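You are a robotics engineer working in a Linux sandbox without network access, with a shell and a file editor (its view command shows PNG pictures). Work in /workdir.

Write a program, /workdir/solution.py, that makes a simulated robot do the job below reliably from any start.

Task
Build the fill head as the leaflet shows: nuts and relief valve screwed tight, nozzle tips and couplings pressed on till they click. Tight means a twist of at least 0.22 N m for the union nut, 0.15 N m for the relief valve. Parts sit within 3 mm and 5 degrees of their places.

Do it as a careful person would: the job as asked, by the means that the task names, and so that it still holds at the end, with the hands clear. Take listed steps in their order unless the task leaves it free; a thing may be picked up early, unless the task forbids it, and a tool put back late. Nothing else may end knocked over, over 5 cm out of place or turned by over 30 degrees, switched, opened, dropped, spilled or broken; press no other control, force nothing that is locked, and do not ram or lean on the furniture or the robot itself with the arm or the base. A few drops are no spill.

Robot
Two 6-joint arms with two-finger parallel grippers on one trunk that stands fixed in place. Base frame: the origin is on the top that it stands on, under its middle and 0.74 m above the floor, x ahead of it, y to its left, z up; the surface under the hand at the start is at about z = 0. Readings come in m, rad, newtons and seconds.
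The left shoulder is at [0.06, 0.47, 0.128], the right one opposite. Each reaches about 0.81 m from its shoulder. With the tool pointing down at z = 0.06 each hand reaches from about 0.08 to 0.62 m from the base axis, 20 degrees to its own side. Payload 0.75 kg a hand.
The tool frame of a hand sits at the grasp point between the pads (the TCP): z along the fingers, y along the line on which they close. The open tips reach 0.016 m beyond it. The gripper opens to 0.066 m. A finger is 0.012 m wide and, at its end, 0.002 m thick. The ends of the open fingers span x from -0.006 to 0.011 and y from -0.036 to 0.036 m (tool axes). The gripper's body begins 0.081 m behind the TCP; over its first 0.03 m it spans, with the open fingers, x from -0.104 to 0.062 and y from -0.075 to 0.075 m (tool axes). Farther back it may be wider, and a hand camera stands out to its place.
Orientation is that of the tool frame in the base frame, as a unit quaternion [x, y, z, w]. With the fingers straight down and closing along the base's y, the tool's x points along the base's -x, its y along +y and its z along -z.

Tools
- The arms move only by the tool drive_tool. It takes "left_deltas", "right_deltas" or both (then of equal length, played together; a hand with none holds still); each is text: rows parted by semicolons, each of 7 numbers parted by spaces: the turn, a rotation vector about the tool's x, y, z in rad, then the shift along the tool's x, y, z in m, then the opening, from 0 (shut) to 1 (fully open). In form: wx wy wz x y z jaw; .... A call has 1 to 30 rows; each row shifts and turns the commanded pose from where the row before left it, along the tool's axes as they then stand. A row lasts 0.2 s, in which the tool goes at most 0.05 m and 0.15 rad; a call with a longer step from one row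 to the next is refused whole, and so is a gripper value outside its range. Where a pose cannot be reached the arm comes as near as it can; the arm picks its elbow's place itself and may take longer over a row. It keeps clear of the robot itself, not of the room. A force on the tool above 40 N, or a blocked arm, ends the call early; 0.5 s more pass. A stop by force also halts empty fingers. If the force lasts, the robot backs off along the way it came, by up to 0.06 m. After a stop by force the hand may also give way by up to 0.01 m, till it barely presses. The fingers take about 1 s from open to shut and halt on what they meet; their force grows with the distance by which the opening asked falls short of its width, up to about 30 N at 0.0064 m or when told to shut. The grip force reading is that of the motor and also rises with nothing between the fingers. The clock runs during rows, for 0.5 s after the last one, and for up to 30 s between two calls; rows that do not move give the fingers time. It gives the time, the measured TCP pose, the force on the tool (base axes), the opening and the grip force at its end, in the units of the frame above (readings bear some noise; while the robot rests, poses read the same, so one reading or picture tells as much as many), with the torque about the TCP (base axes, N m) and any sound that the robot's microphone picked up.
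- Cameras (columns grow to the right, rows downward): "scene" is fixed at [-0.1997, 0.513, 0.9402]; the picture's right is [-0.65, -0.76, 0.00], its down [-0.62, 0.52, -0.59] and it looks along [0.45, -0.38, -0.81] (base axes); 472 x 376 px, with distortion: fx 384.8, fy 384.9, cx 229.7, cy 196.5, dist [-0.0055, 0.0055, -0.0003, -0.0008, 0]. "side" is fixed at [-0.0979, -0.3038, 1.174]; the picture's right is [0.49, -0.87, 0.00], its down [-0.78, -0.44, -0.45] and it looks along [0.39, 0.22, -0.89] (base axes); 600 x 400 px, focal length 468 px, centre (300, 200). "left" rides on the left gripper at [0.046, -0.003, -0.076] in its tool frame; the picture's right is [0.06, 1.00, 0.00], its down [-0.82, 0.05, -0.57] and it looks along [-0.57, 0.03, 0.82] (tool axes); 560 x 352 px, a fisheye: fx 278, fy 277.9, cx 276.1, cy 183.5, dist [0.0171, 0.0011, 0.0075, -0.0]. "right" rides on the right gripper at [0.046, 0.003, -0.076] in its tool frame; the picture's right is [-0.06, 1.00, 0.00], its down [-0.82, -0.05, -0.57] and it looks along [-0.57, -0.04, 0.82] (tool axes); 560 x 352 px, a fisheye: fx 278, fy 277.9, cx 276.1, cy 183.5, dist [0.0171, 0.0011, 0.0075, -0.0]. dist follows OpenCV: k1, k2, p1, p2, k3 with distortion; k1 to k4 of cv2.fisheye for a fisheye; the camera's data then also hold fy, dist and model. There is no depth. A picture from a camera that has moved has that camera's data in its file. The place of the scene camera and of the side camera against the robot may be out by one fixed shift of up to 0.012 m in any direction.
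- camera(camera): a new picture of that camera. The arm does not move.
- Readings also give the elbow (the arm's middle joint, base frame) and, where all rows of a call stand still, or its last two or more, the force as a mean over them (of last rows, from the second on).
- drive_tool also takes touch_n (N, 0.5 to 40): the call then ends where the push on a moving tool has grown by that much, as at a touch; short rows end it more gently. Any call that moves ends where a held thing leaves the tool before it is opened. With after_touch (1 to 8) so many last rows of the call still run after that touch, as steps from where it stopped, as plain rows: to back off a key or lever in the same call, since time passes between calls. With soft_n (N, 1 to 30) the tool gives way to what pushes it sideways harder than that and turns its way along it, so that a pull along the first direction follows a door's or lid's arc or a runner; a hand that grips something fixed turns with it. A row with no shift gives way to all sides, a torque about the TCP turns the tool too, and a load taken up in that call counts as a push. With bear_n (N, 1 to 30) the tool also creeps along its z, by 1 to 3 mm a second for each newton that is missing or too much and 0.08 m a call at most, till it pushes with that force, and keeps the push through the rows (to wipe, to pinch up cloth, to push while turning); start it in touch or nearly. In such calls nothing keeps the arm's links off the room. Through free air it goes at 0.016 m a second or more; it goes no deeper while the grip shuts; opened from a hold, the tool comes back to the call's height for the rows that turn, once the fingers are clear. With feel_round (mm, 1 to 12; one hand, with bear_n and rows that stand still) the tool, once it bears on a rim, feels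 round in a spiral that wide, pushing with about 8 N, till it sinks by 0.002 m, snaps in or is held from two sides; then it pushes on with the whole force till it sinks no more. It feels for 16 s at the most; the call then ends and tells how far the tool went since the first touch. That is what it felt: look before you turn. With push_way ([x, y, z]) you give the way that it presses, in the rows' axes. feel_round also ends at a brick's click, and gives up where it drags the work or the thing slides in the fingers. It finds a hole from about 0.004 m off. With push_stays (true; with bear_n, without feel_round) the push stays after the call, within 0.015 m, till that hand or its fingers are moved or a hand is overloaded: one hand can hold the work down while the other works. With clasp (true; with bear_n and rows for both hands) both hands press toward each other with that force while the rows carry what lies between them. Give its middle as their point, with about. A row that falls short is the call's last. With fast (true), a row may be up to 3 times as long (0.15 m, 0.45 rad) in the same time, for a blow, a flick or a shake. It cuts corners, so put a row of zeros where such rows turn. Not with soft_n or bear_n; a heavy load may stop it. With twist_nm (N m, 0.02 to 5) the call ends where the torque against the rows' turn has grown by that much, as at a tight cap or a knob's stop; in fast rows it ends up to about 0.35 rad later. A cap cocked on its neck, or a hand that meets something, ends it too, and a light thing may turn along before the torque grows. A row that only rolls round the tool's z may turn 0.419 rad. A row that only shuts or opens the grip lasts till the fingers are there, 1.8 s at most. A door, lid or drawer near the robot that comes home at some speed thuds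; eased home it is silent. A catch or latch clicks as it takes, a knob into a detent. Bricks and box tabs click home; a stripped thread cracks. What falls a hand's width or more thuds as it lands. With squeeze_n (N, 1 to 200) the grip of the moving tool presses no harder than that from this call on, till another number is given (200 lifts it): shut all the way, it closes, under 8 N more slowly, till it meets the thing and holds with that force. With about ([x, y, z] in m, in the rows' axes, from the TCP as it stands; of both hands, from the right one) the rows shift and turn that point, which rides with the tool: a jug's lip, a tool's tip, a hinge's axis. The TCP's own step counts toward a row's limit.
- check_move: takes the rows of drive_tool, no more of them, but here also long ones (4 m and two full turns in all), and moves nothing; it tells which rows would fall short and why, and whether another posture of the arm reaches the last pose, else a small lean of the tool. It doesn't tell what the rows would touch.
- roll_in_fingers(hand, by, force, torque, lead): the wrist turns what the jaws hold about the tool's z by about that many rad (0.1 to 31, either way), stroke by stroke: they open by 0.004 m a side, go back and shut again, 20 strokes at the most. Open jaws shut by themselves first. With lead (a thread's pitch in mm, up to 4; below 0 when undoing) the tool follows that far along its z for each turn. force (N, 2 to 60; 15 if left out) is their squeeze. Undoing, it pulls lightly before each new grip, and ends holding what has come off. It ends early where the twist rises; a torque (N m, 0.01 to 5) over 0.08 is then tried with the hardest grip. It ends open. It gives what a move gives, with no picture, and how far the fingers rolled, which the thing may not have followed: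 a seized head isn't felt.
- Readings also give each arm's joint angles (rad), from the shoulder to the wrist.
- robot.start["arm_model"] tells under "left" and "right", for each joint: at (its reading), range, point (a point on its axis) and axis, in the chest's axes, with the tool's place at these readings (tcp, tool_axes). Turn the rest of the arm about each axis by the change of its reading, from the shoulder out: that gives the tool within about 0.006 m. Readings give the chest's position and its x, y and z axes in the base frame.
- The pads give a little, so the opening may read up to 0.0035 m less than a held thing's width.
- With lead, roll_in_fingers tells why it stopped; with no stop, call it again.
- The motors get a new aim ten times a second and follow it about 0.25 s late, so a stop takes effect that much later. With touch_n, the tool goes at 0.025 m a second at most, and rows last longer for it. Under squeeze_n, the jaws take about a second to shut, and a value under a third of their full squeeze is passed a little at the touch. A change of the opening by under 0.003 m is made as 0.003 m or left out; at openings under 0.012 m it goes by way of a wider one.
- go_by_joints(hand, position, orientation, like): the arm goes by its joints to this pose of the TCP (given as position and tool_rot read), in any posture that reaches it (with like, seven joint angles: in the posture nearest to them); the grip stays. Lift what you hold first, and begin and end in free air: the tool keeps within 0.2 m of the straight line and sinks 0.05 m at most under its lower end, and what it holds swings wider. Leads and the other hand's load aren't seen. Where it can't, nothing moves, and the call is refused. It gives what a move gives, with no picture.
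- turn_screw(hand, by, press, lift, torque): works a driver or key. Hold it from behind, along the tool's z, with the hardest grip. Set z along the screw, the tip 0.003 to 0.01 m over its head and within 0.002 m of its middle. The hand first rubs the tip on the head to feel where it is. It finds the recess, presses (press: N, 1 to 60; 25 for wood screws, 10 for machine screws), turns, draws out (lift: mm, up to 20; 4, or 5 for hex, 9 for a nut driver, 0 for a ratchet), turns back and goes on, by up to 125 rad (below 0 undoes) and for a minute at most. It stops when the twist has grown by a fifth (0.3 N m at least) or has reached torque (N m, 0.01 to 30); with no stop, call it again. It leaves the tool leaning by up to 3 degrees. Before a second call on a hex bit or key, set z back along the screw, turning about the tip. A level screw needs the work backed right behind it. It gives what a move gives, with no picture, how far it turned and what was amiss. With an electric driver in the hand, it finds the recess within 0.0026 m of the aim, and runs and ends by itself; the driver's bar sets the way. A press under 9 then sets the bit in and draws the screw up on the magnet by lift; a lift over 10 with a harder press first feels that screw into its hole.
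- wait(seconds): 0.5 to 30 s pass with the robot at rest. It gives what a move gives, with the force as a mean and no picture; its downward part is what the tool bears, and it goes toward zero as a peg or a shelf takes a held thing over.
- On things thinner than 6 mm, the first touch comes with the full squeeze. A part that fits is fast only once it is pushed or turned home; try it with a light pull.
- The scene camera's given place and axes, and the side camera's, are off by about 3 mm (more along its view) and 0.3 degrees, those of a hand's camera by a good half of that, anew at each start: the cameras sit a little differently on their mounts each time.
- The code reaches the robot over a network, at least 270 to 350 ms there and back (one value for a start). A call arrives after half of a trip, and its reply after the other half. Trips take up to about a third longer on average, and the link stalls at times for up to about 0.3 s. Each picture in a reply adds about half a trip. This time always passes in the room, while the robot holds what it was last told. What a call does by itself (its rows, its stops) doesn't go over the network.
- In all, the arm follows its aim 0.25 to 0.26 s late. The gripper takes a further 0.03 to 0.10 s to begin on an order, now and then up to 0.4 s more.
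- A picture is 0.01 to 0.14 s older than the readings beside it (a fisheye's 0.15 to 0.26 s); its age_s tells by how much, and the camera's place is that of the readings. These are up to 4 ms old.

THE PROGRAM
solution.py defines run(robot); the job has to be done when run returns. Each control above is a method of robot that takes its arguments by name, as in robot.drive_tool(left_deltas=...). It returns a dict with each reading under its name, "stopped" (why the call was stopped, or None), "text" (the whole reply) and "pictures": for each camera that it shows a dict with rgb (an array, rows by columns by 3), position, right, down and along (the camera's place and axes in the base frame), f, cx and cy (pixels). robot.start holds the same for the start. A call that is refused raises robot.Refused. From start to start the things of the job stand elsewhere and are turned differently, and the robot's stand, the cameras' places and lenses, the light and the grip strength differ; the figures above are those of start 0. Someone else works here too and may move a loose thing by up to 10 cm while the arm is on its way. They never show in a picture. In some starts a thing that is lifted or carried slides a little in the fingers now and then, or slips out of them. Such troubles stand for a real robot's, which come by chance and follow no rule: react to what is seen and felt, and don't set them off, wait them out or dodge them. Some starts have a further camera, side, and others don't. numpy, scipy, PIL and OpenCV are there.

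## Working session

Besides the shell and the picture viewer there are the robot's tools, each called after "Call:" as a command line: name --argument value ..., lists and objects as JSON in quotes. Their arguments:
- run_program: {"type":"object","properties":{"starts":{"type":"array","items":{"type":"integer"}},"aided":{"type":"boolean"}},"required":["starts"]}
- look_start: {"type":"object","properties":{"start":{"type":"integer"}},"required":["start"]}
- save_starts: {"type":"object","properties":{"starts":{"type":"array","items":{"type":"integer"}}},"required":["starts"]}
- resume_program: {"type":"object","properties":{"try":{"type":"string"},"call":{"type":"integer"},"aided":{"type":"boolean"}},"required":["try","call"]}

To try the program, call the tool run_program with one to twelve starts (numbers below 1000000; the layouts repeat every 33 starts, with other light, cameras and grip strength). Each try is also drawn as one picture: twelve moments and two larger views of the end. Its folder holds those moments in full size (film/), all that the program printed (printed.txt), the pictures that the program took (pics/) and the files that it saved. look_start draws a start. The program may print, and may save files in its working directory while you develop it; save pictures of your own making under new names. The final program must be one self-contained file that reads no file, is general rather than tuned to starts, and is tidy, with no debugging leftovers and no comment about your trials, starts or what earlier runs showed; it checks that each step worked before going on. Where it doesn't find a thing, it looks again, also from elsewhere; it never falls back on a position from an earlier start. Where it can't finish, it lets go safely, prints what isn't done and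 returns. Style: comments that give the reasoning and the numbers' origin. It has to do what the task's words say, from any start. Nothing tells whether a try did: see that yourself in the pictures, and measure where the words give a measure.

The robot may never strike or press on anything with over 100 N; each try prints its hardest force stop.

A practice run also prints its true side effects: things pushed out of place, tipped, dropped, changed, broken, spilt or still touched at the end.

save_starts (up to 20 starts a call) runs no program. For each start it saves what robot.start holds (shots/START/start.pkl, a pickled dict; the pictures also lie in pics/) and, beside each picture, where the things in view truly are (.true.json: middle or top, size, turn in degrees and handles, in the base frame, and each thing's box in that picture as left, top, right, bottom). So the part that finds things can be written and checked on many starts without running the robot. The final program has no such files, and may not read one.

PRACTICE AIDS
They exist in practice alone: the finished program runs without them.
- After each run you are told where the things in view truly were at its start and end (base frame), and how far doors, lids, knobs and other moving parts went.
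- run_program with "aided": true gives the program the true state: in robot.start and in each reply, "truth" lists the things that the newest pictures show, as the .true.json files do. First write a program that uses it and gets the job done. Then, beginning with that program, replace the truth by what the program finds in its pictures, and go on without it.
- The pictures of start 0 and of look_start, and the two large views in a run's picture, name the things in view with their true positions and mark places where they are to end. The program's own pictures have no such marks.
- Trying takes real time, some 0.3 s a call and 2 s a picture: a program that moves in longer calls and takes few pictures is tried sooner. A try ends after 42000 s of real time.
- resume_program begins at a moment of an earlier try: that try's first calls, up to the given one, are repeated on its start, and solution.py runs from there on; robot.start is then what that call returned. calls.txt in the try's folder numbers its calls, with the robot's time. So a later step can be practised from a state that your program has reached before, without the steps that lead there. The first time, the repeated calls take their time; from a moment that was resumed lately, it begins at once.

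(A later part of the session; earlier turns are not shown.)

```bash
cd /workdir; cat src/60_hands.py src/65_fitting.py src/70_job.py
```

```text
# --------------------------------------------------------------------------
# Taking parts up and setting them down.
# --------------------------------------------------------------------------

FULL_SQUEEZE = 200
# A free hand stays up to 5 mm above its aim. Aimed this far below, it bears with about 12 N.
BEARING = 7.5 * MM


class Hands(Planner):
    def line(self, arm, start, end):
        """The joints along a straight move of the tool; None if some of it is out of reach."""
        move = to_twist(invert(start) @ end)
        count = 1 + int(norm(move[3:]) / (20 * MM) + norm(move[:3]) / 0.2)
        path = [arm.joints_for(start @ from_twist(move * (k + 1) / count)) for k in range(count)]
        return None if any(q is None for q in path) else path

    def glide(self, arm, end, step=12 * MM, **options):
        path = self.line(arm, arm.tool(arm.aim), end)
        if path is None:
            raise Trouble("out of the " + arm.side + " arm's reach")
        return arm.follow(path, step=step, **options)

    def go_to(self, arm, tool):
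        q = arm.joints_for(tool)
        if q is None:
            raise Trouble("out of the " + arm.side + " arm's reach")
        self.park(self.other(arm))
        self.travel(arm, q)
        arm.above = tool

    def open_to(self, arm, opening):
        """Have the fingers open this wide before the next move, and whenever they have to back out."""
        arm.opening, arm.jaw = opening, opening / FULL_OPENING

    def back_out(self, arm):
        """Go straight up to the height from which the hand came down."""
        if not arm.held and arm.width < arm.opening - 2 * MM:
            arm.set_jaw(arm.opening)
        if arm.above is not None:
            above, arm.above, tool = arm.above, None, arm.tool()
            straight = shifted(tool, max(above[2, 3] - tool[2, 3], 0) * Z)
            self.glide(arm, straight if self.line(arm, tool, straight) else above)

    def sight_held(self, arm, view, doubt=0.1):
        """Fit the held part in the picture; the pads leave it free to slide and swing between them.

        doubt is 1 for a new grip. A small part's distance and lean show only weakly, so a slip
        is believed only if it explains clearly more of the picture.
        """
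        kind, camera = arm.held.shape, invert(view.mount)
        fingers = [Body(hull, frame()) for hull in hand_hulls(round(arm.width / MM) + 2)[:2]]
        carry = carry_over(invert(arm.grip) @ frame(at=PAD))
        spreads = (doubt ** 2 * spread(0.012, 0.02, 0.012, 1.2 * MM, 0.4 * MM, 1.2 * MM),
                   spread(0.01, 0.15, 0.01, 4 * MM, 0.3 * MM, 4 * MM))
        firm, slid = (Fit(view, camera @ arm.grip, carry @ each @ carry.T,
                          unhidden(kind.edges, arm.grip, fingers, 0.3 * MM), view.lit) for each in spreads)
        if slid.quality > firm.quality + 0.15 and slid.share > 0.4:
            arm.grip = view.mount @ slid.pose
        elif doubt == 1 and firm.share > 0.5:
            arm.grip = view.mount @ firm.pose

    def take(self, part, hold, rise):
        arm, kind, expected = hold.arm, part.shape, part.pose
        self.open_to(arm, hold.opening)
        self.go_to(arm, shifted(hold.tool, rise * Z))
        self.sight_loose(arm, part, 2.5 * MM)
        # The hand follows the part's shift and, if it lies on its side, its turn.
        waists = [apply(pose, kind.waist * Z) for pose in (expected, part.pose)]
        turn = (heading(part.pose[:3, 2]) - heading(expected[:3, 2])) * (abs(expected[2, 2]) < 0.9)
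        tool = frame(rot_z(turn), waists[1]) @ frame(at=-waists[0]) @ hold.tool
        self.glide(arm, shifted(tool, 4 * MM * Z))
        arm.home_in(shifted(tool, 4 * MM * Z), within=0.8 * MM)
        self.glide(arm, tool, free=False)
        arm.set_jaw(0, squeeze_n=FULL_SQUEEZE)
        # The pads give by up to 3.5 mm. A part that is pinched askew may swing round to any width.
        if not (3 * MM if hold.style.share else hold.width - 4.5 * MM) < arm.width < hold.width + 1.5 * MM:
            part.state = "lost"
            raise Trouble("the fingers didn't close on the " + kind.name)
        arm.held, arm.style, part.state = part, hold.style, "held"
        arm.grip = invert(arm.tool()) @ tool @ hold.grip
        arm.grip[1, 3] = hold.grip[1, 3]
        self.glide(arm, shifted(tool, rise * Z))
        self.sight_held(arm, arm.look(), 1)

    def over(self, hold, height):
        """The tool's pose that has the held part at this height over where the hold was to put it."""
        grip = hold.arm.grip
        swing = Rotation.align_vectors([grip[:3, 2]], [hold.grip[:3, 2]])[0].as_matrix()
        return shifted(hold.tool @ hold.grip, height * Z) @ invert(frame(swing @ hold.grip[:3, :3], grip[:3, 3]))

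    def height(self, hold, q=None):
        """How far the held part's foot is over where the hold was to put it."""
        return (hold.arm.tool(q) @ hold.arm.grip - hold.tool @ hold.grip)[2, 3]

    def hover(self, hold, height, aside=0):
        """Bring the held part's foot right over its place, by the manifold in the hand's pictures."""
        arm = hold.arm
        self.glide(arm, shifted(self.over(hold, height), aside))
        for _ in range(3):
            self.sight_held(arm, self.sight_manifold(arm))
            tool = shifted(self.over(hold, height), aside)
            miss = norm(arm.miss(tool, arm.grip[:3, 3])[:2])
            arm.home_in(tool, arm.grip[:3, 3])
            if miss < 1.5 * MM:
                break

    def sink(self, hold, height, aside=0):
        """Go down step by step, till the part's foot is at this height or bears on something."""
        arm, top, free = hold.arm, self.height(hold), max(hold.arm.thrust, 3)
        while (now := self.height(hold)) > height + 1 * MM:
            # Rims come near the start and the end of the way; between them it is quicker.
            stride = np.clip(min(top - now - 20 * MM, now - height - 20 * MM), 0, 25 * MM)
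            aim = max(now - BEARING - stride, height - 0.5 * BEARING)
            if not self.glide(arm, shifted(self.over(hold, aim), aside), step=7 * MM, free=False):
                break
            # Pushed hard against a rim, a part would creep on by sliding between the pads.
            if now - self.height(hold) < (2.5 if arm.thrust > free + 11 else 0.7) * MM:
                break

    def gauge(self, arm, seat):
        """How high a part stands over its seat, by a picture from close by."""
        part, view = seat.part, self.sight_manifold(arm)
        pose = self.seat_pose(seat, self.seat_height(seat))
        near = [b for b in self.bodies([part, *self.plate]) if b.distance(part.middle()[None])[0] < 0.12]
        fit = Fit(view, invert(view.pose) @ pose, spread(0.02, 0.02, 0.01, 0.7 * MM, 0.7 * MM, 3 * MM),
                  unhidden(part.shape.edges, pose, near))
        if fit.share < 0.4:
            raise Trouble("the " + seat.name + " isn't seen on its seat")
        part.pose = view.pose @ fit.pose
        return self.seat_height(seat)

    def seat_height(self, seat):
        return (seat.part.pose - self.seat_pose(seat))[2, 3]

    def let_go(self, hold, state):
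        arm, part = hold.arm, hold.arm.held
        part.pose, part.state, arm.held = arm.tool() @ arm.grip, state, None
        arm.opening = hold.opening
        arm.set_jaw(hold.opening)
        return part

    def lay_down(self, hold, station):
        arm = hold.arm
        self.go_to(arm, self.over(hold, station.rise))
        self.sight_held(arm, self.sight_manifold(arm))
        self.glide(arm, self.over(hold, 4 * MM))
        self.sink(hold, -1 * MM)
        part = self.let_go(hold, "loose")
        self.back_out(arm)
        part.pose = station.pose
        self.sight_loose(arm, part, 4 * MM)

    def insert(self, hold, station):
        """Bring the held part down on its seat, as far as it goes without force."""
        arm, seat = hold.arm, station.seat
        floor = (self.seat_pose(seat) - station.pose)[2, 3]
        self.go_to(arm, self.over(hold, station.rise))
        seat.begun = True
        # The chamfers catch a part from about 1.7 mm off; failing that, places round about are tried.
        for attempt, radius in enumerate([0] * 2 + [1.3 * MM] * 3 + [2.4 * MM] * 5):
            aside = rot_z(attempt * 2.4) @ X * radius
            self.hover(hold, floor + seat.entry + 5 * MM, aside)
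            self.sink(hold, max(floor + seat.rest, 0), aside)
            # It is on if it has come down nearer to where it rests than to where it enters.
            if self.height(hold) < floor + seat.rest + np.clip((seat.entry - seat.rest) / 2, 3 * MM, 5 * MM):
                return
            # Bearing on the rim may have shifted it in the fingers.
            self.glide(arm, self.over(hold, floor + seat.entry + 5 * MM))
            self.sight_held(arm, arm.look(), 1)
        raise Trouble("the " + seat.name + " doesn't go on")

    def put_down(self, hold, station):
        """Leave the held part at a stop."""
        if not station.seat:
            return self.lay_down(hold, station)
        self.insert(hold, station)
        self.let_go(hold, "loose").pose = station.pose
        self.back_out(hold.arm)
# --------------------------------------------------------------------------
# Screwing and pressing.
# --------------------------------------------------------------------------

# Spins about a seat: a stroke goes from first to last, and at entry the hand comes and goes.
Swing = namedtuple("Swing", "arm grip first last entry opening")


class Fitter(Hands):
    def turned(self, seat, grip, spin, height):
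        """The tool's pose with this grip on a seat's part, at this spin and this height over the seat."""
        return self.seat_pose(seat, height) @ frame(rot_z(spin)) @ invert(grip)

    def swing(self, seat):
        """The longest clockwise stroke that a hand can make round a seat at ease.

        The palm would meet a tube's top, so a nut is gripped aslant, and the next tubes end the stroke.
        """
        kind, space, swings = seat.kind, Space(self.bodies([seat.part])), []
        opening, spins = kind.girth + 8 * MM, np.radians(np.arange(0, 720, 3))
        for arm, lean in product(self.arms, [0] if kind is VALVE else np.radians([-52, -45, -37, -30, 45, 52])):
            # Straight over a part and on the tool's own axis, the roll joint alone turns it.
            grip = shifted(grip_for(kind, Style(lean))[0], -PAD * X * (lean == 0))

            def clear(spin, height):
                q = arm.joints_for(self.turned(seat, grip, spin, height), False)
                return q is not None and strain(q) < 2 and space.gaps(arm, q, opening).min() > 3.5 * MM

            free = np.tile([clear(spin, 0) and clear(spin, seat.rest) for spin in spins[:len(spins) // 2]], 2)
            labels, count = label(free)
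            for run in (spins[labels == k + 1] for k in range(count)):
                inside_out = sorted(run, key=lambda spin: abs(spin - run.mean()))
                entry = next((spin for spin in inside_out
                              if all(clear(spin, h) for h in np.linspace(0, seat.entry + 10 * MM, 5))), None)
                if entry is not None:
                    worst = max(strain(arm.joints_for(self.turned(seat, grip, spin, 0), False)) for spin in run)
                    swings.append((np.ptp(run) / (1 + worst), Swing(arm, grip, run[-1], run[0], entry, opening)))
        if not swings:
            raise Trouble("no hand can turn the " + seat.name)
        return max(swings, key=lambda each: each[0])[1]

    def stroke(self, seat, swing, end, height, shut, row=0.13, **options):
        """Swing the hand round the seat to this spin, gripping or open, by this angle a row. Gives the angle."""
        arm, middle = swing.arm, (swing.first + swing.last) / 2

        def spin():
            return middle + wrap(heading((arm.tool(arm.aim) @ swing.grip)[:3, 0]) - middle)

        start = spin()
        path = [arm.joints_for(self.turned(seat, swing.grip, each, height))
                for each in np.linspace(start, end, 2 + int(abs(end - start) / row))[1:]]
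        arm.jaw = 0 if shut else swing.opening / FULL_OPENING
        arm.follow([q for q in path if q is not None], free=not shut, squeeze_n=FULL_SQUEEZE, **options)
        return start - spin()

    def screw(self, seat):
        """Turn the part stroke by stroke until it is down on its seat and resists with its twist and more."""
        swing = self.swing(seat)
        arm, height = swing.arm, seat.rest
        self.open_to(arm, swing.opening)
        self.go_to(arm, self.turned(seat, swing.grip, swing.entry, seat.entry + 10 * MM))
        for level in (height + 15 * MM, height):
            self.sight_manifold(arm)
            self.glide(arm, self.turned(seat, swing.grip, swing.entry, level))
        turned, seen_at, met, tight = 0, -np.inf, False, False
        try:
            while not tight:
                self.stroke(seat, swing, swing.first, height, False)
                if turned - seen_at > 2 or met:
                    height, seen_at = np.clip(self.gauge(arm, seat), 0, seat.rest), turned
                # Both threads take three turns and a bit; five leave room for slipping.
                if turned > 5 * 2 * np.pi:
                    raise Trouble("the " + seat.name + " doesn't get tight")
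                arm.home_in(self.turned(seat, swing.grip, swing.first, height), PAD, 1.5 * MM)
                # After a stop at speed the hand swings back and may loosen the part, so the last strokes creep.
                # They fit in one call, since each call counts the twist from its own start.
                end, row = (max(swing.last, swing.first - 0.65), 0.025) if met else (swing.last, 0.13)
                angle = self.stroke(seat, swing, end, height - 1 * MM, True, row, twist_nm=seat.twist + 0.04)
                resisted = "torque" in (arm.reply["stopped"] or "")
                # A tight part stops such a stroke at once.
                turned, met, tight = turned + angle, met or resisted, met and resisted and angle < 0.4
            # The stop is only good to about 0.1 N m. For a margin the stroke goes on till the pads slip, at about 0.5 N m.
            self.stroke(seat, swing, end, height - 1 * MM, True, 0.05)
        finally:
            self.stroke(seat, swing, swing.entry, height, False)
        self.back_out(arm)

    def push(self, arm, seat, home, point):
        """Press down with a point of the tool, harder and harder, till the part has clicked and is home.

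        home is the tool's pose with the part seated. The joints are sent ahead by what they will
        give, so the push stays straight; it ends at the robot's own stop of 40 N.
        """
        enough, start, aside = 24 if seat.clicked else 42, arm.miss(home, point), np.zeros(3)
        for force in range(6, 43, 3):
            # What the hand has drifted sideways all the same is steered against.
            miss = arm.miss(home, point)
            height, aside = -miss[2], np.clip(aside + 0.6 * (miss - start) * [1, 1, 0], -6 * MM, 6 * MM)
            q = arm.joints_for(shifted(home, aside + (height - 1 * MM) * Z))
            if arm.clicked:     # the click comes up to 3 mm short of home
                enough = min(enough, max(force + 3, 24))
            if force > enough or q is None or height < -3 * MM:
                break
            # A joint's friction acts against the load while the part sticks, and against the way down once it moves.
            give, down = arm.yielding(q, point), arm.joints_for(shifted(home, aside + (height - 2 * MM) * Z))
            arm.aim, arm.direction = q, (np.sign(give) + np.sign(give if down is None else down - q)) / 2
            if not arm.follow([q], free=False, load=force * give):
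                break
        self.glide(arm, shifted(home, -arm.miss(home, point)[2] * Z), free=False)
        seat.clicked |= arm.clicked

    def best_hold(self, seat, rise, lean_cost=0):
        """The best hold on a seat's part from which the hand can rise this far; another one next time."""
        station = self.seat_station(seat, Space(self.bodies([seat.part])), rise)
        holds = [hold for how in product(self.arms, STYLES) if (hold := station.hold(*how))]
        if not holds:
            raise Trouble("no hand can get at the " + seat.name)
        hold = min(holds, key=lambda hold: hold.cost + lean_cost * abs(hold.style.lean))
        self.failures[seat.kind, hold.arm, hold.style] += 0.2
        return hold

    def press(self, seat):
        """Press a part home with the fingertips on its shoulder, where they can't slide off it."""
        kind, tips = seat.kind, PAD + 6 * MM * Z
        hold = self.best_hold(seat, seat.rest + kind.length - kind.waist + 24 * MM, 10)
        arm, home = hold.arm, shifted(hold.tool, self.seat_pose(seat, kind.shoulder)[:3, 3] - apply(hold.tool, tips))
        near = shifted(home, (seat.rest + kind.length - kind.shoulder + 3 * MM) * Z)
        self.open_to(arm, 12 * MM)
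        self.go_to(arm, shifted(near, 15 * MM * Z))
        for _ in range(2):
            self.sight_manifold(arm)
            self.glide(arm, near)
        arm.home_in(near, tips)
        arm.clicked = False
        self.glide(arm, shifted(home, seat.rest * Z), step=7 * MM, free=False)
        self.push(arm, seat, home, tips)
        self.back_out(arm)
        if seat.clicked:
            seat.part.pose = self.seat_pose(seat)
        if not self.inspect(seat):
            raise Trouble("the " + seat.name + " has come off")

    def perched(self, seat, view):
        """A list of the part, if any, that this picture shows stuck on top of what it should go on."""
        covariance, fits = spread(0.15, 0.15, 0.01, 1.5 * MM, 1.5 * MM, 3 * MM), []
        # It hangs on the very top or on the shoulder below a tube's spigot.
        for depth, tilt, azimuth in product((2 * MM, 12 * MM), (0.25, 0.55), np.arange(6) * np.pi / 3):
            pose = self.seat_pose(seat, max(seat.entry - depth, seat.rest)) @ frame(rot_z(azimuth) @ rot_y(tilt))
            fits.append(Fit(view, invert(view.pose) @ pose, covariance, seat.kind.edges))
        best = max(fits, key=lambda fit: fit.quality)
        pose = view.pose @ best.pose
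        askew = pose[2, 2] < np.cos(0.15) or (pose - self.seat_pose(seat, seat.rest))[2, 3] > 20 * MM
        return [Part(seat.kind, pose)] if askew and best.matched >= 20 and best.quality > 0.55 else []

    def inspect(self, seat):
        """Whether a look from close by shows a part on this seat."""
        rise = seat.entry + 30 * MM
        hold = self.best_hold(seat, rise)
        seat.part = seat.part or Part(seat.kind, self.seat_pose(seat, seat.rest), "fitted")
        self.open_to(hold.arm, hold.opening)
        self.go_to(hold.arm, shifted(hold.tool, rise * Z))
        view = self.sight_manifold(hold.arm)
        self.glide(hold.arm, shifted(hold.tool, 10 * MM * Z))
        try:
            self.gauge(hold.arm, seat)
        except Trouble:
            seat.part.state, seat.part = "lost", None
            self.parts += self.perched(seat, view)
        self.back_out(hold.arm)
        if seat.part and seat.part not in self.parts:
            self.parts.append(seat.part)
        return seat.part is not None
# --------------------------------------------------------------------------
# The job.
# --------------------------------------------------------------------------

class Job(Fitter):
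    ATTEMPTS = 8

    def get_ready(self):
        for arm in self.arms:
            arm.synchronise()
        for arm in self.arms:
            self.park(self.other(arm))
            self.calibrate(arm)
        self.survey()

    def bring(self, seat):
        """Bring a part to the seat, planning anew wherever it has been set down on the way."""
        for _ in range(8):
            part, (_, start, take, goal, give) = self.next_leg(seat)
            try:
                self.take(part, take, start.rise)
                if goal.seat is seat:
                    return self.fit(give, goal)
                self.put_down(give, goal)
            except Trouble:
                self.failures[part.shape, take.arm, take.style] += 1
                raise
        raise Trouble("the " + seat.kind.name + " gets no nearer to its seat")

    def fit(self, hold, station):
        arm, seat = hold.arm, station.seat
        arm.clicked = seat.clicked = False
        self.insert(hold, station)
        if seat.pressed:
            self.push(arm, seat, self.over(hold, 0), arm.grip[:3, 3])
        seat.part = self.let_go(hold, "fitted")
        if seat.pressed:    # the pads may have slid down the part, and would hide it
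            seat.part.pose = self.seat_pose(seat, seat.rest * (not seat.clicked))
            self.glide(arm, self.over(hold, 10 * MM))
        self.gauge(arm, seat)
        self.back_out(arm)

    def step(self, seat):
        if not seat.part:
            self.bring(seat)
        if seat.twist:
            self.screw(seat)
        elif seat.pressed and (not seat.clicked or self.seat_height(seat) > 1.5 * MM):
            self.press(seat)
        # Heights are gauged to about 0.5 mm, and the task allows 3 mm.
        if self.seat_height(seat) > 2 * MM:
            raise Trouble("the " + seat.name + " is stuck above its seat")
        seat.part.pose, seat.done = self.seat_pose(seat), True

    def clear_hands(self):
        """Get both hands out of the work and empty, setting down what they hold."""
        for arm in self.arms:
            self.back_out(arm)
            if arm.held:
                style = arm.style if arm.style.share else Style(np.arctan2(arm.grip[0, 2], -arm.grip[2, 2]))
                stops = self.stops(arm.held, Space(self.bodies([arm.held])), [*arm.held.shape.rests, 0])
                stops = (stop for stop in stops if stop.hold(arm, style))
                # A place that has come to nothing is passed over the next time.
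                stop = next(islice(stops, self.failures[arm.held], None), None)
                self.failures[arm.held] += 1
                if not stop:
                    raise Trouble("no place to set the " + arm.held.shape.name + " down")
                self.put_down(stop.hold(arm, style), stop)

    def recover(self, seat):
        """Find out how things stand after a step has gone wrong."""
        self.clear_hands()
        self.parts = [part for part in self.parts if part.state != "lost"]
        if not (seat.begun and (seat.part or seat.kind in self.missing()) and self.inspect(seat)):
            seat.begun = False
            self.survey()

    def assemble(self):
        for seat in self.seats:
            for attempt in range(self.ATTEMPTS):
                try:
                    if attempt:
                        self.recover(seat)
                    self.step(seat)
                    break
                except Trouble as trouble:
                    print(f"{seat.name}: {trouble}")
            else:
                return

    def release(self, arm):
        """With no place to bring a part to, lower it where the hand is till it bears, and let go."""
        if arm.held:
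            tool = arm.above = arm.tool()
            lowest = apply(tool @ arm.grip, arm.held.shape.skin)[:, 2].min()
            hold = Hold(0, arm, arm.style, arm.grip, shifted(tool, -lowest * Z), arm.width, arm.width + 8 * MM)
            self.sink(hold, 0)
            self.let_go(hold, "lost")

    def finish(self):
        for attempt in range(4):
            try:
                for arm in self.arms if attempt > 1 else ():
                    self.release(arm)
                self.clear_hands()
                for arm in self.arms:
                    self.park(arm)
                return
            except Trouble as trouble:
                print(trouble)


def run(robot):
    job = Job(robot)
    try:
        job.get_ready()
        job.assemble()
    except (Trouble, robot.Refused) as trouble:
        print(trouble)
    job.finish()
    left = [seat.name for seat in job.seats if not seat.done]
    print("Not done: " + ", ".join(left) if left else "The fill head is complete.")
```

```bash
cd /workdir; cat src/50_cell.py src/25_things.py
```

```text
# --------------------------------------------------------------------------
# The work cell: what stands where, and looking at it.
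# --------------------------------------------------------------------------

# The line of sight (tool axes) through the middle of the picture's part above the fingers.
SIGHT = unit(np.array([-0.3, 0, 0.95]))
# The tallest loose things, the tubes in their rack, stay below this.
UNSEEN_HEIGHT = 135 * MM
# A thing is there if it shows with this clarity; the bare table gives about half of it.
CLEAR = 0.3


def table_tint(view):
    """The tint of the bare table, which fills most of a picture taken from high up."""
    tint = view.tint()[(view.free > 0) & (view.rgb[..., 1] > 40)]
    tint = tint[tint[:, 1] > -0.1]
    return np.median(tint[tint[:, 0] > np.percentile(tint[:, 0], 90) - 0.1], 0)


class Cell:
    def __init__(self, robot):
        self.robot = robot
        self.arms = [Arm(robot, "left"), Arm(robot, "right")]
        self.manifold = None
        self.plate, self.parts, self.rack, self.seats = [], [], [], leaflet_steps()
        # Until the table has been surveyed, tubes may stand anywhere and the leaflet anywhere behind.
        self.floor, self.rng = UNSEEN_HEIGHT, np.random.default_rng(0)
        self.leaflet = [Body(Box((0, -550, 0), (10, 550, 270)), frame(at=0.5 * X))]

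    def bodies(self, without=()):
        stand = [Body(shape, frame(at=(arm.shoulder + arm.state[arm.BASE]) * [1, 1, 0]))
                 for arm in self.arms for shape in (ARM_BASE, BASE_BOX)]
        return [b for b in [Body(POLE, frame())] + stand + self.plate + self.rack + self.leaflet + self.parts
                if b not in without]

    def other(self, arm):
        return self.arms[arm is self.arms[0]]

    def space(self, arm, without=()):
        upper, fore, _, tool = self.other(arm).links(self.other(arm).q)
        limbs = [Body(shape, pose) for shape, pose in zip(LIMBS, (upper, fore, tool))]
        return Space(self.bodies([arm.held, *without]) + limbs, self.floor)

    def travel(self, arm, goal):
        arm.above = None
        load = arm.held and Hull(apply(arm.grip, arm.held.shape.skin))
        path = self.space(arm).route(arm, goal, max(arm.width, arm.jaw * FULL_OPENING), load, self.rng)
        if not arm.follow(path):
            raise Trouble("stopped on the way: " + arm.reply["stopped"])

    def viewpoint(self, arm, target, azimuth, tilt, distance):
        """The joints at which the hand camera has the target in the free part of its picture."""
        turn = tool_turn(azimuth, tilt)
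        return arm.joints_for(frame(turn, target - turn @ (distance * SIGHT + arm.given_mount[:3, 3])), False)

    # ---- the manifold, and the arms' errors

    def find_manifold(self, view):
        """Its place in a plan of the picture: a grey rectangle of its size with table beside it."""
        step = 4 * MM
        x, y = np.meshgrid(np.arange(0.1, 0.48, step), np.arange(-0.45, 0.45, step), indexing="ij")
        uv = view.pixels(np.stack([x, y, 0 * x + PLATE_TOP], -1))
        grey = sample(view.foreign().astype(np.float32), uv) * (sample(view.rgb, uv)[..., 0] > 55)
        vote = ((2 * grey - 1) * view.shows(uv)).astype(np.float32)
        size = np.round((PLATE.high - PLATE.low)[1::-1] / step).astype(int)
        inner, outer = (cv2.boxFilter(vote, -1, tuple(size + k), normalize=False) for k in (0, 12))
        score = (2 * inner - outer) / size.prod()
        best = np.unravel_index(score.argmax(), score.shape)
        return frame(at=(x[best], y[best], 0)) if score[best] > 0.85 else None

    def landmarks(self, arm):
        """The edges of the manifold and of the tubes that stand in it, as far as nothing hides them."""
        if arm.held:
            arm.held.pose = arm.tool() @ arm.grip
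        near = [b for b in self.bodies(self.plate[:6] + self.leaflet) if norm(b.pose[:2, 3] - self.manifold[:2, 3]) < 0.3]
        sources = [unhidden(manifold_edges, self.manifold, near)]
        for seat in self.seats:
            if seat.kind is TUBE and seat.part:
                sources.append(unhidden(lambda eye, at=seat.place: moved_edges(frame(at=at), TUBE.edges(eye - at)[::2]),
                                        self.manifold, [body for body in near if body is not seat.part] + self.plate[:1]))
        return lambda eye: np.vstack([source(eye) for source in sources])

    def sight_manifold(self, arm, view=None):
        """Take a picture and correct the arm's model by where the manifold shows in it."""
        view = view or arm.look()
        sensitivity = arm.sensitivity(self.manifold)
        covariance = sensitivity @ arm.covariance @ sensitivity.T + spread(*[3e-4] * 3, *[0.1 * MM] * 3)
        fit = Fit(view, invert(view.pose) @ self.manifold, covariance, self.landmarks(arm))
        view.fixed = fit.matched >= 25 and fit.share > 0.6 and fit.surprise() < 5
        if view.fixed:
            arm.learn(sensitivity, fit)
            view.pose, view.mount = arm.tool() @ arm.mount(), arm.mount()
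        return view

    def sight_loose(self, arm, part, shift):
        """Find a part near where it is thought to rest. Its known height also corrects the arm's model."""
        view = self.sight_manifold(arm)
        near = [body for body in self.bodies([part]) if body.distance(part.middle()[None])[0] < 0.12]

        def fit_of(guess):
            sensitivity = arm.sensitivity(guess.pose)
            covariance = sensitivity @ arm.covariance @ sensitivity.T + guess.doubt(shift)
            return Fit(view, invert(view.pose) @ guess.pose, covariance, unhidden(guess.edges, guess.pose, near))

        # Only from close by does the wide hole of a nut or a tip tell its foot from its top for sure.
        kind, fit = part.shape, fit_of(part)
        rivals = [part.turned_over()] if kind in (NUT, TIP) else []
        if fit.quality < 0.55:
            rivals += [Part(kind, kind.resting(*attitude, part.middle())) for attitude in kind.attitudes(12)]
        rival = max(map(fit_of, rivals), key=lambda each: each.quality, default=fit)
        if rival.matched >= 20 and rival.quality > max(fit.quality + 0.15, 0.55):
            part.pose = view.pose @ rival.pose
            raise Trouble("the " + kind.name + " lies another way round")
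        if fit.matched < 10 or max(fit.quality, fit.share - 0.1) < CLEAR:
            part.state = "lost"
            raise Trouble("the " + kind.name + " is not where it was")
        arm.learn(arm.sensitivity(part.pose), fit)
        part.pose = arm.tool() @ arm.mount() @ fit.pose

    def place_manifold(self, pose):
        self.manifold = pose
        pieces = [(PLATE, 0 * Z), (BRACKETS, 0 * Z), *((PORT, place) for place in PORT_PLACES),
                  (POST, BEER_PLACE), (STUD, STUD_PLACE), (POST, GAS_PLACE)]
        self.plate = [Body(shape, shifted(pose, place)) for shape, place in pieces]

    def calibrate(self, arm):
        """Look at the manifold from high up in postures that differ as much as they can."""
        rng, space, first = self.rng, self.space(arm), self.manifold is None
        if first:
            # The manifold is put where the first picture has it; the base's place takes up the error.
            arm.covariance[arm.BASE, arm.BASE] += spread(0.03, 0.03, 0)
        postures = []
        while len(postures) < 60:
            target = (0.3 * X if first else self.manifold[:3, 3]) + [0, rng.uniform(-0.05, 0.15) * arm.sign, PLATE_TOP]
            q = self.viewpoint(arm, target, rng.uniform(-np.pi, np.pi), rng.uniform(-0.7, 0.7), rng.uniform(0.2, 0.34))
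            if q is not None and abs(q[5]) < 2.2 and abs(q[3]) < 1.3 and space.gaps(arm, q, FULL_OPENING).min() >= space.FAR:
                postures.append(q)
        postures.sort(key=lambda q: -(arm.forward(q) @ arm.given_mount)[2, 3] + 0.3 * arm.forward(q)[2, 2])
        done, tints, mounted = [], [], False
        while len(done) < 7:
            if len(postures) < 44:
                raise Trouble("the " + arm.side + " hand's camera doesn't make out the manifold")
            q = postures.pop(0)
            self.travel(arm, q)
            view = arm.look()
            mounted = mounted or arm.learn_mount(view)
            tints.append(table_tint(view))
            arm.table_tint = view.table_tint = np.median(tints, 0)
            if self.manifold is None and (pose := self.find_manifold(view)) is not None:
                self.place_manifold(pose)
            if self.manifold is not None and self.sight_manifold(arm, view).fixed:
                done.append(q)
                postures.sort(key=lambda p: -norm((p - np.array(done)) * [2, 1, 1, 1, 1, 0.4]).min())
        # Put the room's origin back where the robot has its own, as well as the arms so far tell.
        calibrated = [arm] if first else self.arms
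        error = np.mean([each.state[each.BASE] for each in calibrated], 0) * [1, 1, 0]
        for each in calibrated:
            each.state[each.BASE] -= error
        self.place_manifold(shifted(self.manifold, -error))

    def park(self, arm):
        q = arm.joints_for(frame(tool_turn(0.5 * arm.sign, 0), (0.3, 0.6 * arm.sign, 0.27)))
        if abs(q - arm.q).max() > 0.1:
            self.travel(arm, q)

    # ---- the loose things

    def survey_postures(self, arm, scatter):
        """High over the arm's half of the table, with the camera turned all ways."""
        stations, space = [(0.24, 0.20), (0.38, 0.16), (0.42, 0.36), (0.41, 0.56), (0.28, 0.62), (0.28, 0.40)], self.space(arm)
        for k, (x, y) in enumerate(stations):
            at = np.array([x, y * arm.sign, 0.23]) + scatter * self.rng.uniform(-1, 1, 3) * [0.05, 0.1, 0]
            for roll in np.array([-2.1, 0, 2.1])[::(-1) ** k] + scatter * self.rng.uniform(-0.7, 0.7):
                for tilt in (-0.15, 0, 0.15):
                    q = arm.joints_for(frame(tool_turn(heading(at - arm.shoulder) + roll, tilt), at))
                    if q is not None and space.gaps(arm, q, FULL_OPENING).min() > 20 * MM:
                        yield q
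                        break

    def missing(self):
        """The kinds of part of which fewer are known than the leaflet needs."""
        return list(Counter(seat.kind for seat in self.seats) - Counter(part.shape for part in self.parts))

    def survey(self):
        """Look the table over; while parts are missing, again from other places, and heeding fainter signs."""
        for arm in self.arms:
            self.park(arm)
        views, self.floor = [], UNSEEN_HEIGHT
        try:
            for attempt, least in enumerate((0.44, 0.37, CLEAR)):
                for arm in self.arms:
                    arm.jaw = 1.0
                    for q in self.survey_postures(arm, attempt > 0):
                        self.travel(arm, q)
                        views.append(self.sight_manifold(arm))
                    self.park(arm)
                self.take_stock(views, least)
                if not self.missing():
                    break
        finally:
            self.floor = 0.0

    def take_stock(self, views, least):
        """Keep what is still seen in its place, and look for the rest where the table isn't bare."""
        self.rack = [rack for rack in self.rack if clarity(rack, views, self.bodies(), 1.5 * MM) > CLEAR]
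        self.parts = [part for part in self.parts if part.state == "fitted"
                      or part.state == "loose" and clarity(part, views, self.bodies(), 1.5 * MM) > CLEAR]
        known = self.bodies(self.leaflet)
        plan, found = Plan(views, known), []
        # The rack is the narrowest thing that is wider than a bell.
        for blob in plan.blobs(55 * MM):
            pose, length, width = plan.rectangle(blob)
            if 0.39 < length < 0.48 and 0.5 < pose[0, 3] < 0.8 and width > 0.08:
                turn = rot_z((heading(pose[:3, 1]) + np.pi / 2) % np.pi - np.pi / 2)
                foot = frame(turn, pose[:3, 3] - turn[:, 0] * width / 2)
                self.leaflet = [Body(LEAFLET_FOOT, foot), Body(LEAFLET, foot @ frame(rot_y(LEAFLET_LEAN)))]
                plan.strike(pose, length, width)
            elif abs(length - 0.195) < 0.02 and abs(width - 0.067) < 0.015 and plan.apart(blob):
                self.rack = [Rack(pose)]
                clarity(self.rack[0], views, known, 3 * MM)
                plan.strike(pose, length, width)
        for blob in plan.blobs(6 * MM):
            if plan.rectangle(blob)[1] < 0.13 and plan.apart(blob):
                found += identify(plan, blob, self.missing(), views, known)
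        for rack, place in product(self.rack, RACK_PLACES):
            tube = Part(TUBE, frame(at=apply(rack.pose, place)))
            found.append((clarity(tube, views, known + self.rack, 1 * MM), tube))
        self.admit(found, views, 0.44)
        for kind in self.missing():
            found += Rummage(plan, views, self.bodies(), self.plate[:2] + self.rack).find(kind)
        self.admit(found, views, least)

    def admit(self, found, views, least):
        """Take in the clearest of these parts, as many as are missing; no two can be in one place."""
        for value, part in sorted(found, key=lambda each: -each[0]):
            vacant = (all(body.distance(part.middle()[None]) > 3 * MM for body in self.bodies())
                      and all(part.distance(other.middle()[None]) > 3 * MM for other in self.parts))
            reach = min(norm((part.middle() - arm.shoulder)[:2]) for arm in self.arms)
            if value > least and vacant and 0.12 < reach < 0.68 and part.middle()[0] > -0.05 and part.shape in self.missing():
                part.shade = shade_of(part, views)
                self.parts.append(part)
# --------------------------------------------------------------------------
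# The things of the job. A part's z runs along its axis, from the end that
# goes on first. The manifold's origin is on the table, under its middle.
# --------------------------------------------------------------------------

PLATE_TOP = 43 * MM
PLATE = Box((-50, -150, 15), (50, 150, 43))
BRACKETS = Box((-50, -178, 0), (50, 178, 15))
PORT_PLACES = [np.array([22, y, 43]) * MM for y in (105, 35, -35, -105)]
BEER_PLACE, STUD_PLACE, GAS_PLACE = (np.array([-29, y, 43]) * MM for y in (70, 0, -70))
PORT = Turned([(12, 0), (12, 14)])
STUD = Turned([(10, 0), (10, 4), (5, 4), (5, 15.5)], WARM)
COLLAR = Turned([(11.3, 0), (11.3, 5)], DARK)
POST = Turned([(11.3, 0), (11.3, 5), (6.5, 5), (6.5, 20.5)])
RACK = Box((-96, -32.5, 0), (96, 32.5, 20.5))
# The leaflet leans back by about 30 degrees on a flat foot; its origin is the middle of its lower edge.
LEAFLET, LEAFLET_FOOT, LEAFLET_LEAN = Box((0, -220, 0), (4, 220, 310)), Box((0, -220, 0), (190, 220, 4)), 0.49
RACK_PLACES = [np.array([x, 0, 10]) * MM for x in (-67.5, -22.5, 22.5, 67.5)]


class Kind(Turned):
    """A sort of part.

    rests are the angles of its axis from upright at which it can lie. waist is the height (mm)
    on its axis at which it is gripped, and shoulder that at which fingertips can press on it.
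    What a picture shows of it are the outlines of some sections, (first corner, last corner,
    colour), and some rims, (radius, height, colour).
    """

    def __init__(self, name, hue, rests, waist, profile, sections=(), rims=(), shoulder=0):
        super().__init__(profile)
        self.name, self.hue, self.rests = name, hue, np.radians(rests)
        self.waist, self.shoulder = waist * MM, shoulder * MM
        self.girth = 2 * np.interp(self.waist, *self.profile.T[::-1])
        self.sections = [Turned(profile[first:last + 1], colour) for first, last, colour in sections]
        self.rims = [circle_edge(z * MM * Z, r * MM, colour, max(12, int(3 * r))) for r, z, colour in rims]

    def attitudes(self, count):
        """The ways in which it can rest, as (rest, yaw), with so many yaws for each lying one."""
        return [(rest, 2 * np.pi * k / count) for rest in self.rests for k in range(count if np.sin(rest) > 0.1 else 1)]

    def resting(self, rest, yaw, middle):
        """Its pose on the table, with the middle of its axis over this point."""
        turn = rot_z(yaw) @ rot_y(rest)
        radius, height = self.profile.T
        lowest = (height * np.cos(rest) - radius * np.sin(rest)).min()
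        return frame(turn, np.r_[middle[:2] - turn[:2, 2] * self.length / 2, -lowest])

    def marks(self, eye, lying):
        return [section.outline(eye) for section in self.sections] + self.rims

    def edges(self, eye, lying=False):
        found = np.vstack(self.marks(eye, lying))
        return found[~self.blocks(eye, found[:, :3] + unit(eye - found[:, :3]) * 0.6 * MM, -0.1 * MM)]


class Knurled(Kind):
    """Bare steel shines where it faces up; its upright faces mirror the table and can't be told from it."""

    def marks(self, eye, lying):
        if not lying and abs(unit(eye - self.length / 2 * Z)[2]) > 0.2:
            return self.rims
        found = [np.c_[rim[:, :9], 0 * rim[:, 9:]] for rim in self.rims[1::2] if abs(unit(eye - rim[0, :3])[2]) > 0.2]
        for z, outward in ((0, -Z), (self.length, Z)):
            ring = circle_edge(z * Z, self.radius - 0.4 * MM, ANY, 40)
            ring = ring[(ring[:, 6:9] * unit(eye - ring[:, :3])).sum(1) > 0.3]
            found.append(edge(ring[:, :3], ring[:, 3:6], outward, BRIGHT))
        flanks = self.outline(eye)
        return found + [flanks[abs(flanks[:, 5]) > 0.9]]


class Brass(Kind):
    """Its knurled collar shines too unevenly to be placed by; but lying, it stands out from the green table."""

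    def marks(self, eye, lying):
        return [Turned.outline(self, eye) + np.r_[np.zeros(9), WARM]] if lying else super().marks(eye, lying)


class Polished(Kind):
    """Lying, a steel tube mirrors the table with its flanks; its ends tell more, so they count more."""

    def marks(self, eye, lying):
        found = np.vstack(super().marks(eye, lying))
        return [found[(abs(found[:, 5]) < 0.99) | (np.arange(len(found)) % (3 if lying else 1) == 0)]]


TUBE = Polished("fill tube", "grey", [93], 88,
                [(6, 0), (6, 10), (10.5, 10), (10.5, 12.8), (6, 12.8), (6, 100), (5, 101), (4.5, 101), (4.5, 110.7), (3, 112)],
                [(0, 9, ANY)], [(3, 112.05, -BRIGHT)])
NUT = Knurled("union nut", "grey", [0, 90, 180], 12, [(17, 0), (17, 18)], (),
              [(16.2, 18, BRIGHT), (6.6, 18, -BRIGHT), (16.2, 0, BRIGHT), (12, 0, -BRIGHT)])
BELL = Kind("can bell", "blue", [0, 63.4, 180], 25, [(16, 0), (16, 9), (26, 20), (26, 30)],
            [(0, 3, BLUE)], [(22.7, 30, DARK)])
TIP = Kind("nozzle tip", "orange", [90, 0], 10, [(9, 0), (9, 17), (4, 24)],
           [(0, 2, WARM)], [(2.05, 24, -BRIGHT), (4.8, -0.05, -BRIGHT)], shoulder=21)
VALVE = Brass("relief valve", "brass", [90, 0], 20,
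             [(9.15, 0), (9.15, 14), (13, 14), (13, 27.5), (12, 28.5), (5.9, 28.5), (5.9, 33.3), (4, 35.6)],
             [(0, 1, WARM), (5, 7, RED)], [(12, 28.55, ANY)])
COUPLING = Kind("coupling", "grey", [95, 0], 11,
                [(12.4, 0), (12.4, 16.3), (10.95, 16.3), (10.95, 29.8), (8, 32.8), (4.1, 32.8), (4.1, 44), (3.4, 47.7)],
                [(0, 7, ANY)], [(3.4, 47.7, ANY), (10.95, 29.8, ANY), (7.9, 32.8, ANY)], shoulder=32.8)


class Seat:
    """Where a part belongs: place is that of its foot in the manifold's axes.

    Above that, its foot meets the top of what it goes on at entry, and till it is screwed or
    pressed home it stays at rest. twist (N m) is what makes a screwed part tight.
    """

    def __init__(self, name, kind, base, height, entry, rest=0.0, twist=0.0):
        self.name, self.kind, self.place = name, kind, base + height * MM * Z
        self.entry, self.rest, self.twist = entry * MM, rest * MM, twist
        self.pressed = bool(rest and not twist)
        self.part, self.begun, self.clicked, self.done = None, False, False, False


def leaflet_steps():
    """The seats in the leaflet's order. The rack stands on the left, so the far port comes first."""
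    ports = list(enumerate(PORT_PLACES, 1))[::-1]
    return [Seat("relief valve", VALVE, STUD_PLACE, 4.3, 11.2, 4.5, 0.15),
            *(Seat(f"fill tube {k}", TUBE, place, 3.5, 10.5) for k, place in ports),
            *(Seat(f"union nut {k}", NUT, place, 5, 111, 6, 0.22) for k, place in ports),
            *(Seat(f"can bell {k}", BELL, place, 23, 92.5) for k, place in ports),
            *(Seat(f"nozzle tip {k}", TIP, place, 105, 10.5, 7) for k, place in ports),
            Seat("grey coupling on GAS", COUPLING, GAS_PLACE, 5, 15.5, 6),
            Seat("black coupling on BEER", COUPLING, BEER_PLACE, 5, 15.5, 6)]


def block_edges(box, eye):
    """The outline of a bright block on the dark table."""
    found = []
    for across, lengthwise in ((X, Y), (Y, X), (-X, Y), (-Y, X)):
        half, out = box.high @ lengthwise * lengthwise, abs(box.high @ across)
        # A side face that shows may look like the top or mirror the table, so either of its
        # edges may be the clear one; seen at a graze the two can't be told apart.
        graze = (eye @ across - out) / eye[2]
        heights = [box.high[2]] if graze < 0.01 else [] if graze < 0.12 else [box.high[2], box.low[2]]
        if box is PLATE and lengthwise is X:
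            heights = [box.high[2]]     # black brackets cover the plate's ends
        for z in heights:
            middle = out * across + z * Z
            found.append(line_edge(middle - half, middle + half, across, BRIGHT, 5 * MM))
    return np.vstack(found)


PLATE_OUTLINE = block_edges(PLATE, Z)[:, :3]


def manifold_edges(eye):
    """The plate's outline, the ports' dark holes and the black collar, in the manifold's axes."""
    found = [block_edges(PLATE, eye), moved_edges(frame(at=BEER_PLACE), COLLAR.outline(eye - BEER_PLACE, 3 * MM))]
    for place in PORT_PLACES:
        if unit(eye - place)[2] > 0.75:      # from lower down the hole's bright wall fills it
            found.append(circle_edge(place + 13 * MM * Z, 6.25 * MM, DARK, 16))
    return np.vstack(found)


class Body:
    """A shape at a pose in the room."""

    def __init__(self, shape, pose):
        self.shape, self.pose = shape, pose

    def blocks(self, eye, points, grow=0.0):
        back = invert(self.pose)
        return self.shape.blocks(apply(back, eye), apply(back, points), grow)

    def distance(self, points):
        return self.shape.distance(apply(invert(self.pose), points))

    def pieces(self):
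        return [apply(self.pose, piece) for piece in self.shape.pieces]

    def skin(self):
        return apply(self.pose, self.shape.skin)


def resting_spread(pose, middle, shift, yaw, height=0.5 * MM, lean=0.01):
    """The spread of a thing's pose on the table, for twists in its own axes."""
    carry = carry_over(invert(pose) @ frame(at=middle))
    return carry @ spread(lean, lean, yaw, shift, shift, height) @ carry.T


class Rack(Body):
    def __init__(self, pose):
        super().__init__(RACK, pose)

    def middle(self):
        return self.pose[:3, 3]

    def edges(self, eye):
        return block_edges(RACK, eye)

    def doubt(self, shift):
        return resting_spread(self.pose, self.middle(), shift, 0.03)


class Part(Body):
    """state is loose, held, fitted or lost. shade is its brightness against the table's."""

    def __init__(self, kind, pose, state="loose"):
        super().__init__(kind, pose)
        self.state, self.shade = state, 1.0

    def middle(self):
        return apply(self.pose, self.shape.length / 2 * Z)

    def edges(self, eye):
        return self.shape.edges(eye, abs(self.pose[2, 2]) < 0.8)

    def doubt(self, shift):
        """The spread of its pose. If it leans on something, its tilt and height are in doubt too."""
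        lean = np.arccos(self.pose[2, 2].clip(-1, 1))
        propped = abs(np.r_[self.shape.rests, 0] - lean).min() > 0.05
        return resting_spread(self.pose, self.middle(), shift, 0.12, *[1.5 * MM, 0.05] * bool(propped))

    def turned_over(self):
        return Part(self.shape, self.pose @ frame(rot_y(np.pi), self.shape.length * Z))


def unhidden(edges_from, pose, bodies, grow=1.5 * MM):
    """The edges of a model at this pose, less those behind or right beside these bodies."""
    def visible(eye):
        edges = edges_from(eye)
        eye, points = apply(pose, eye), apply(pose, edges[:, :3])
        points = points + unit(eye - points) * 3 * grow
        hidden = np.zeros(len(edges), bool)
        for body in bodies:
            hidden |= body.blocks(eye, points, grow)
        return edges[~hidden]
    return visible
```

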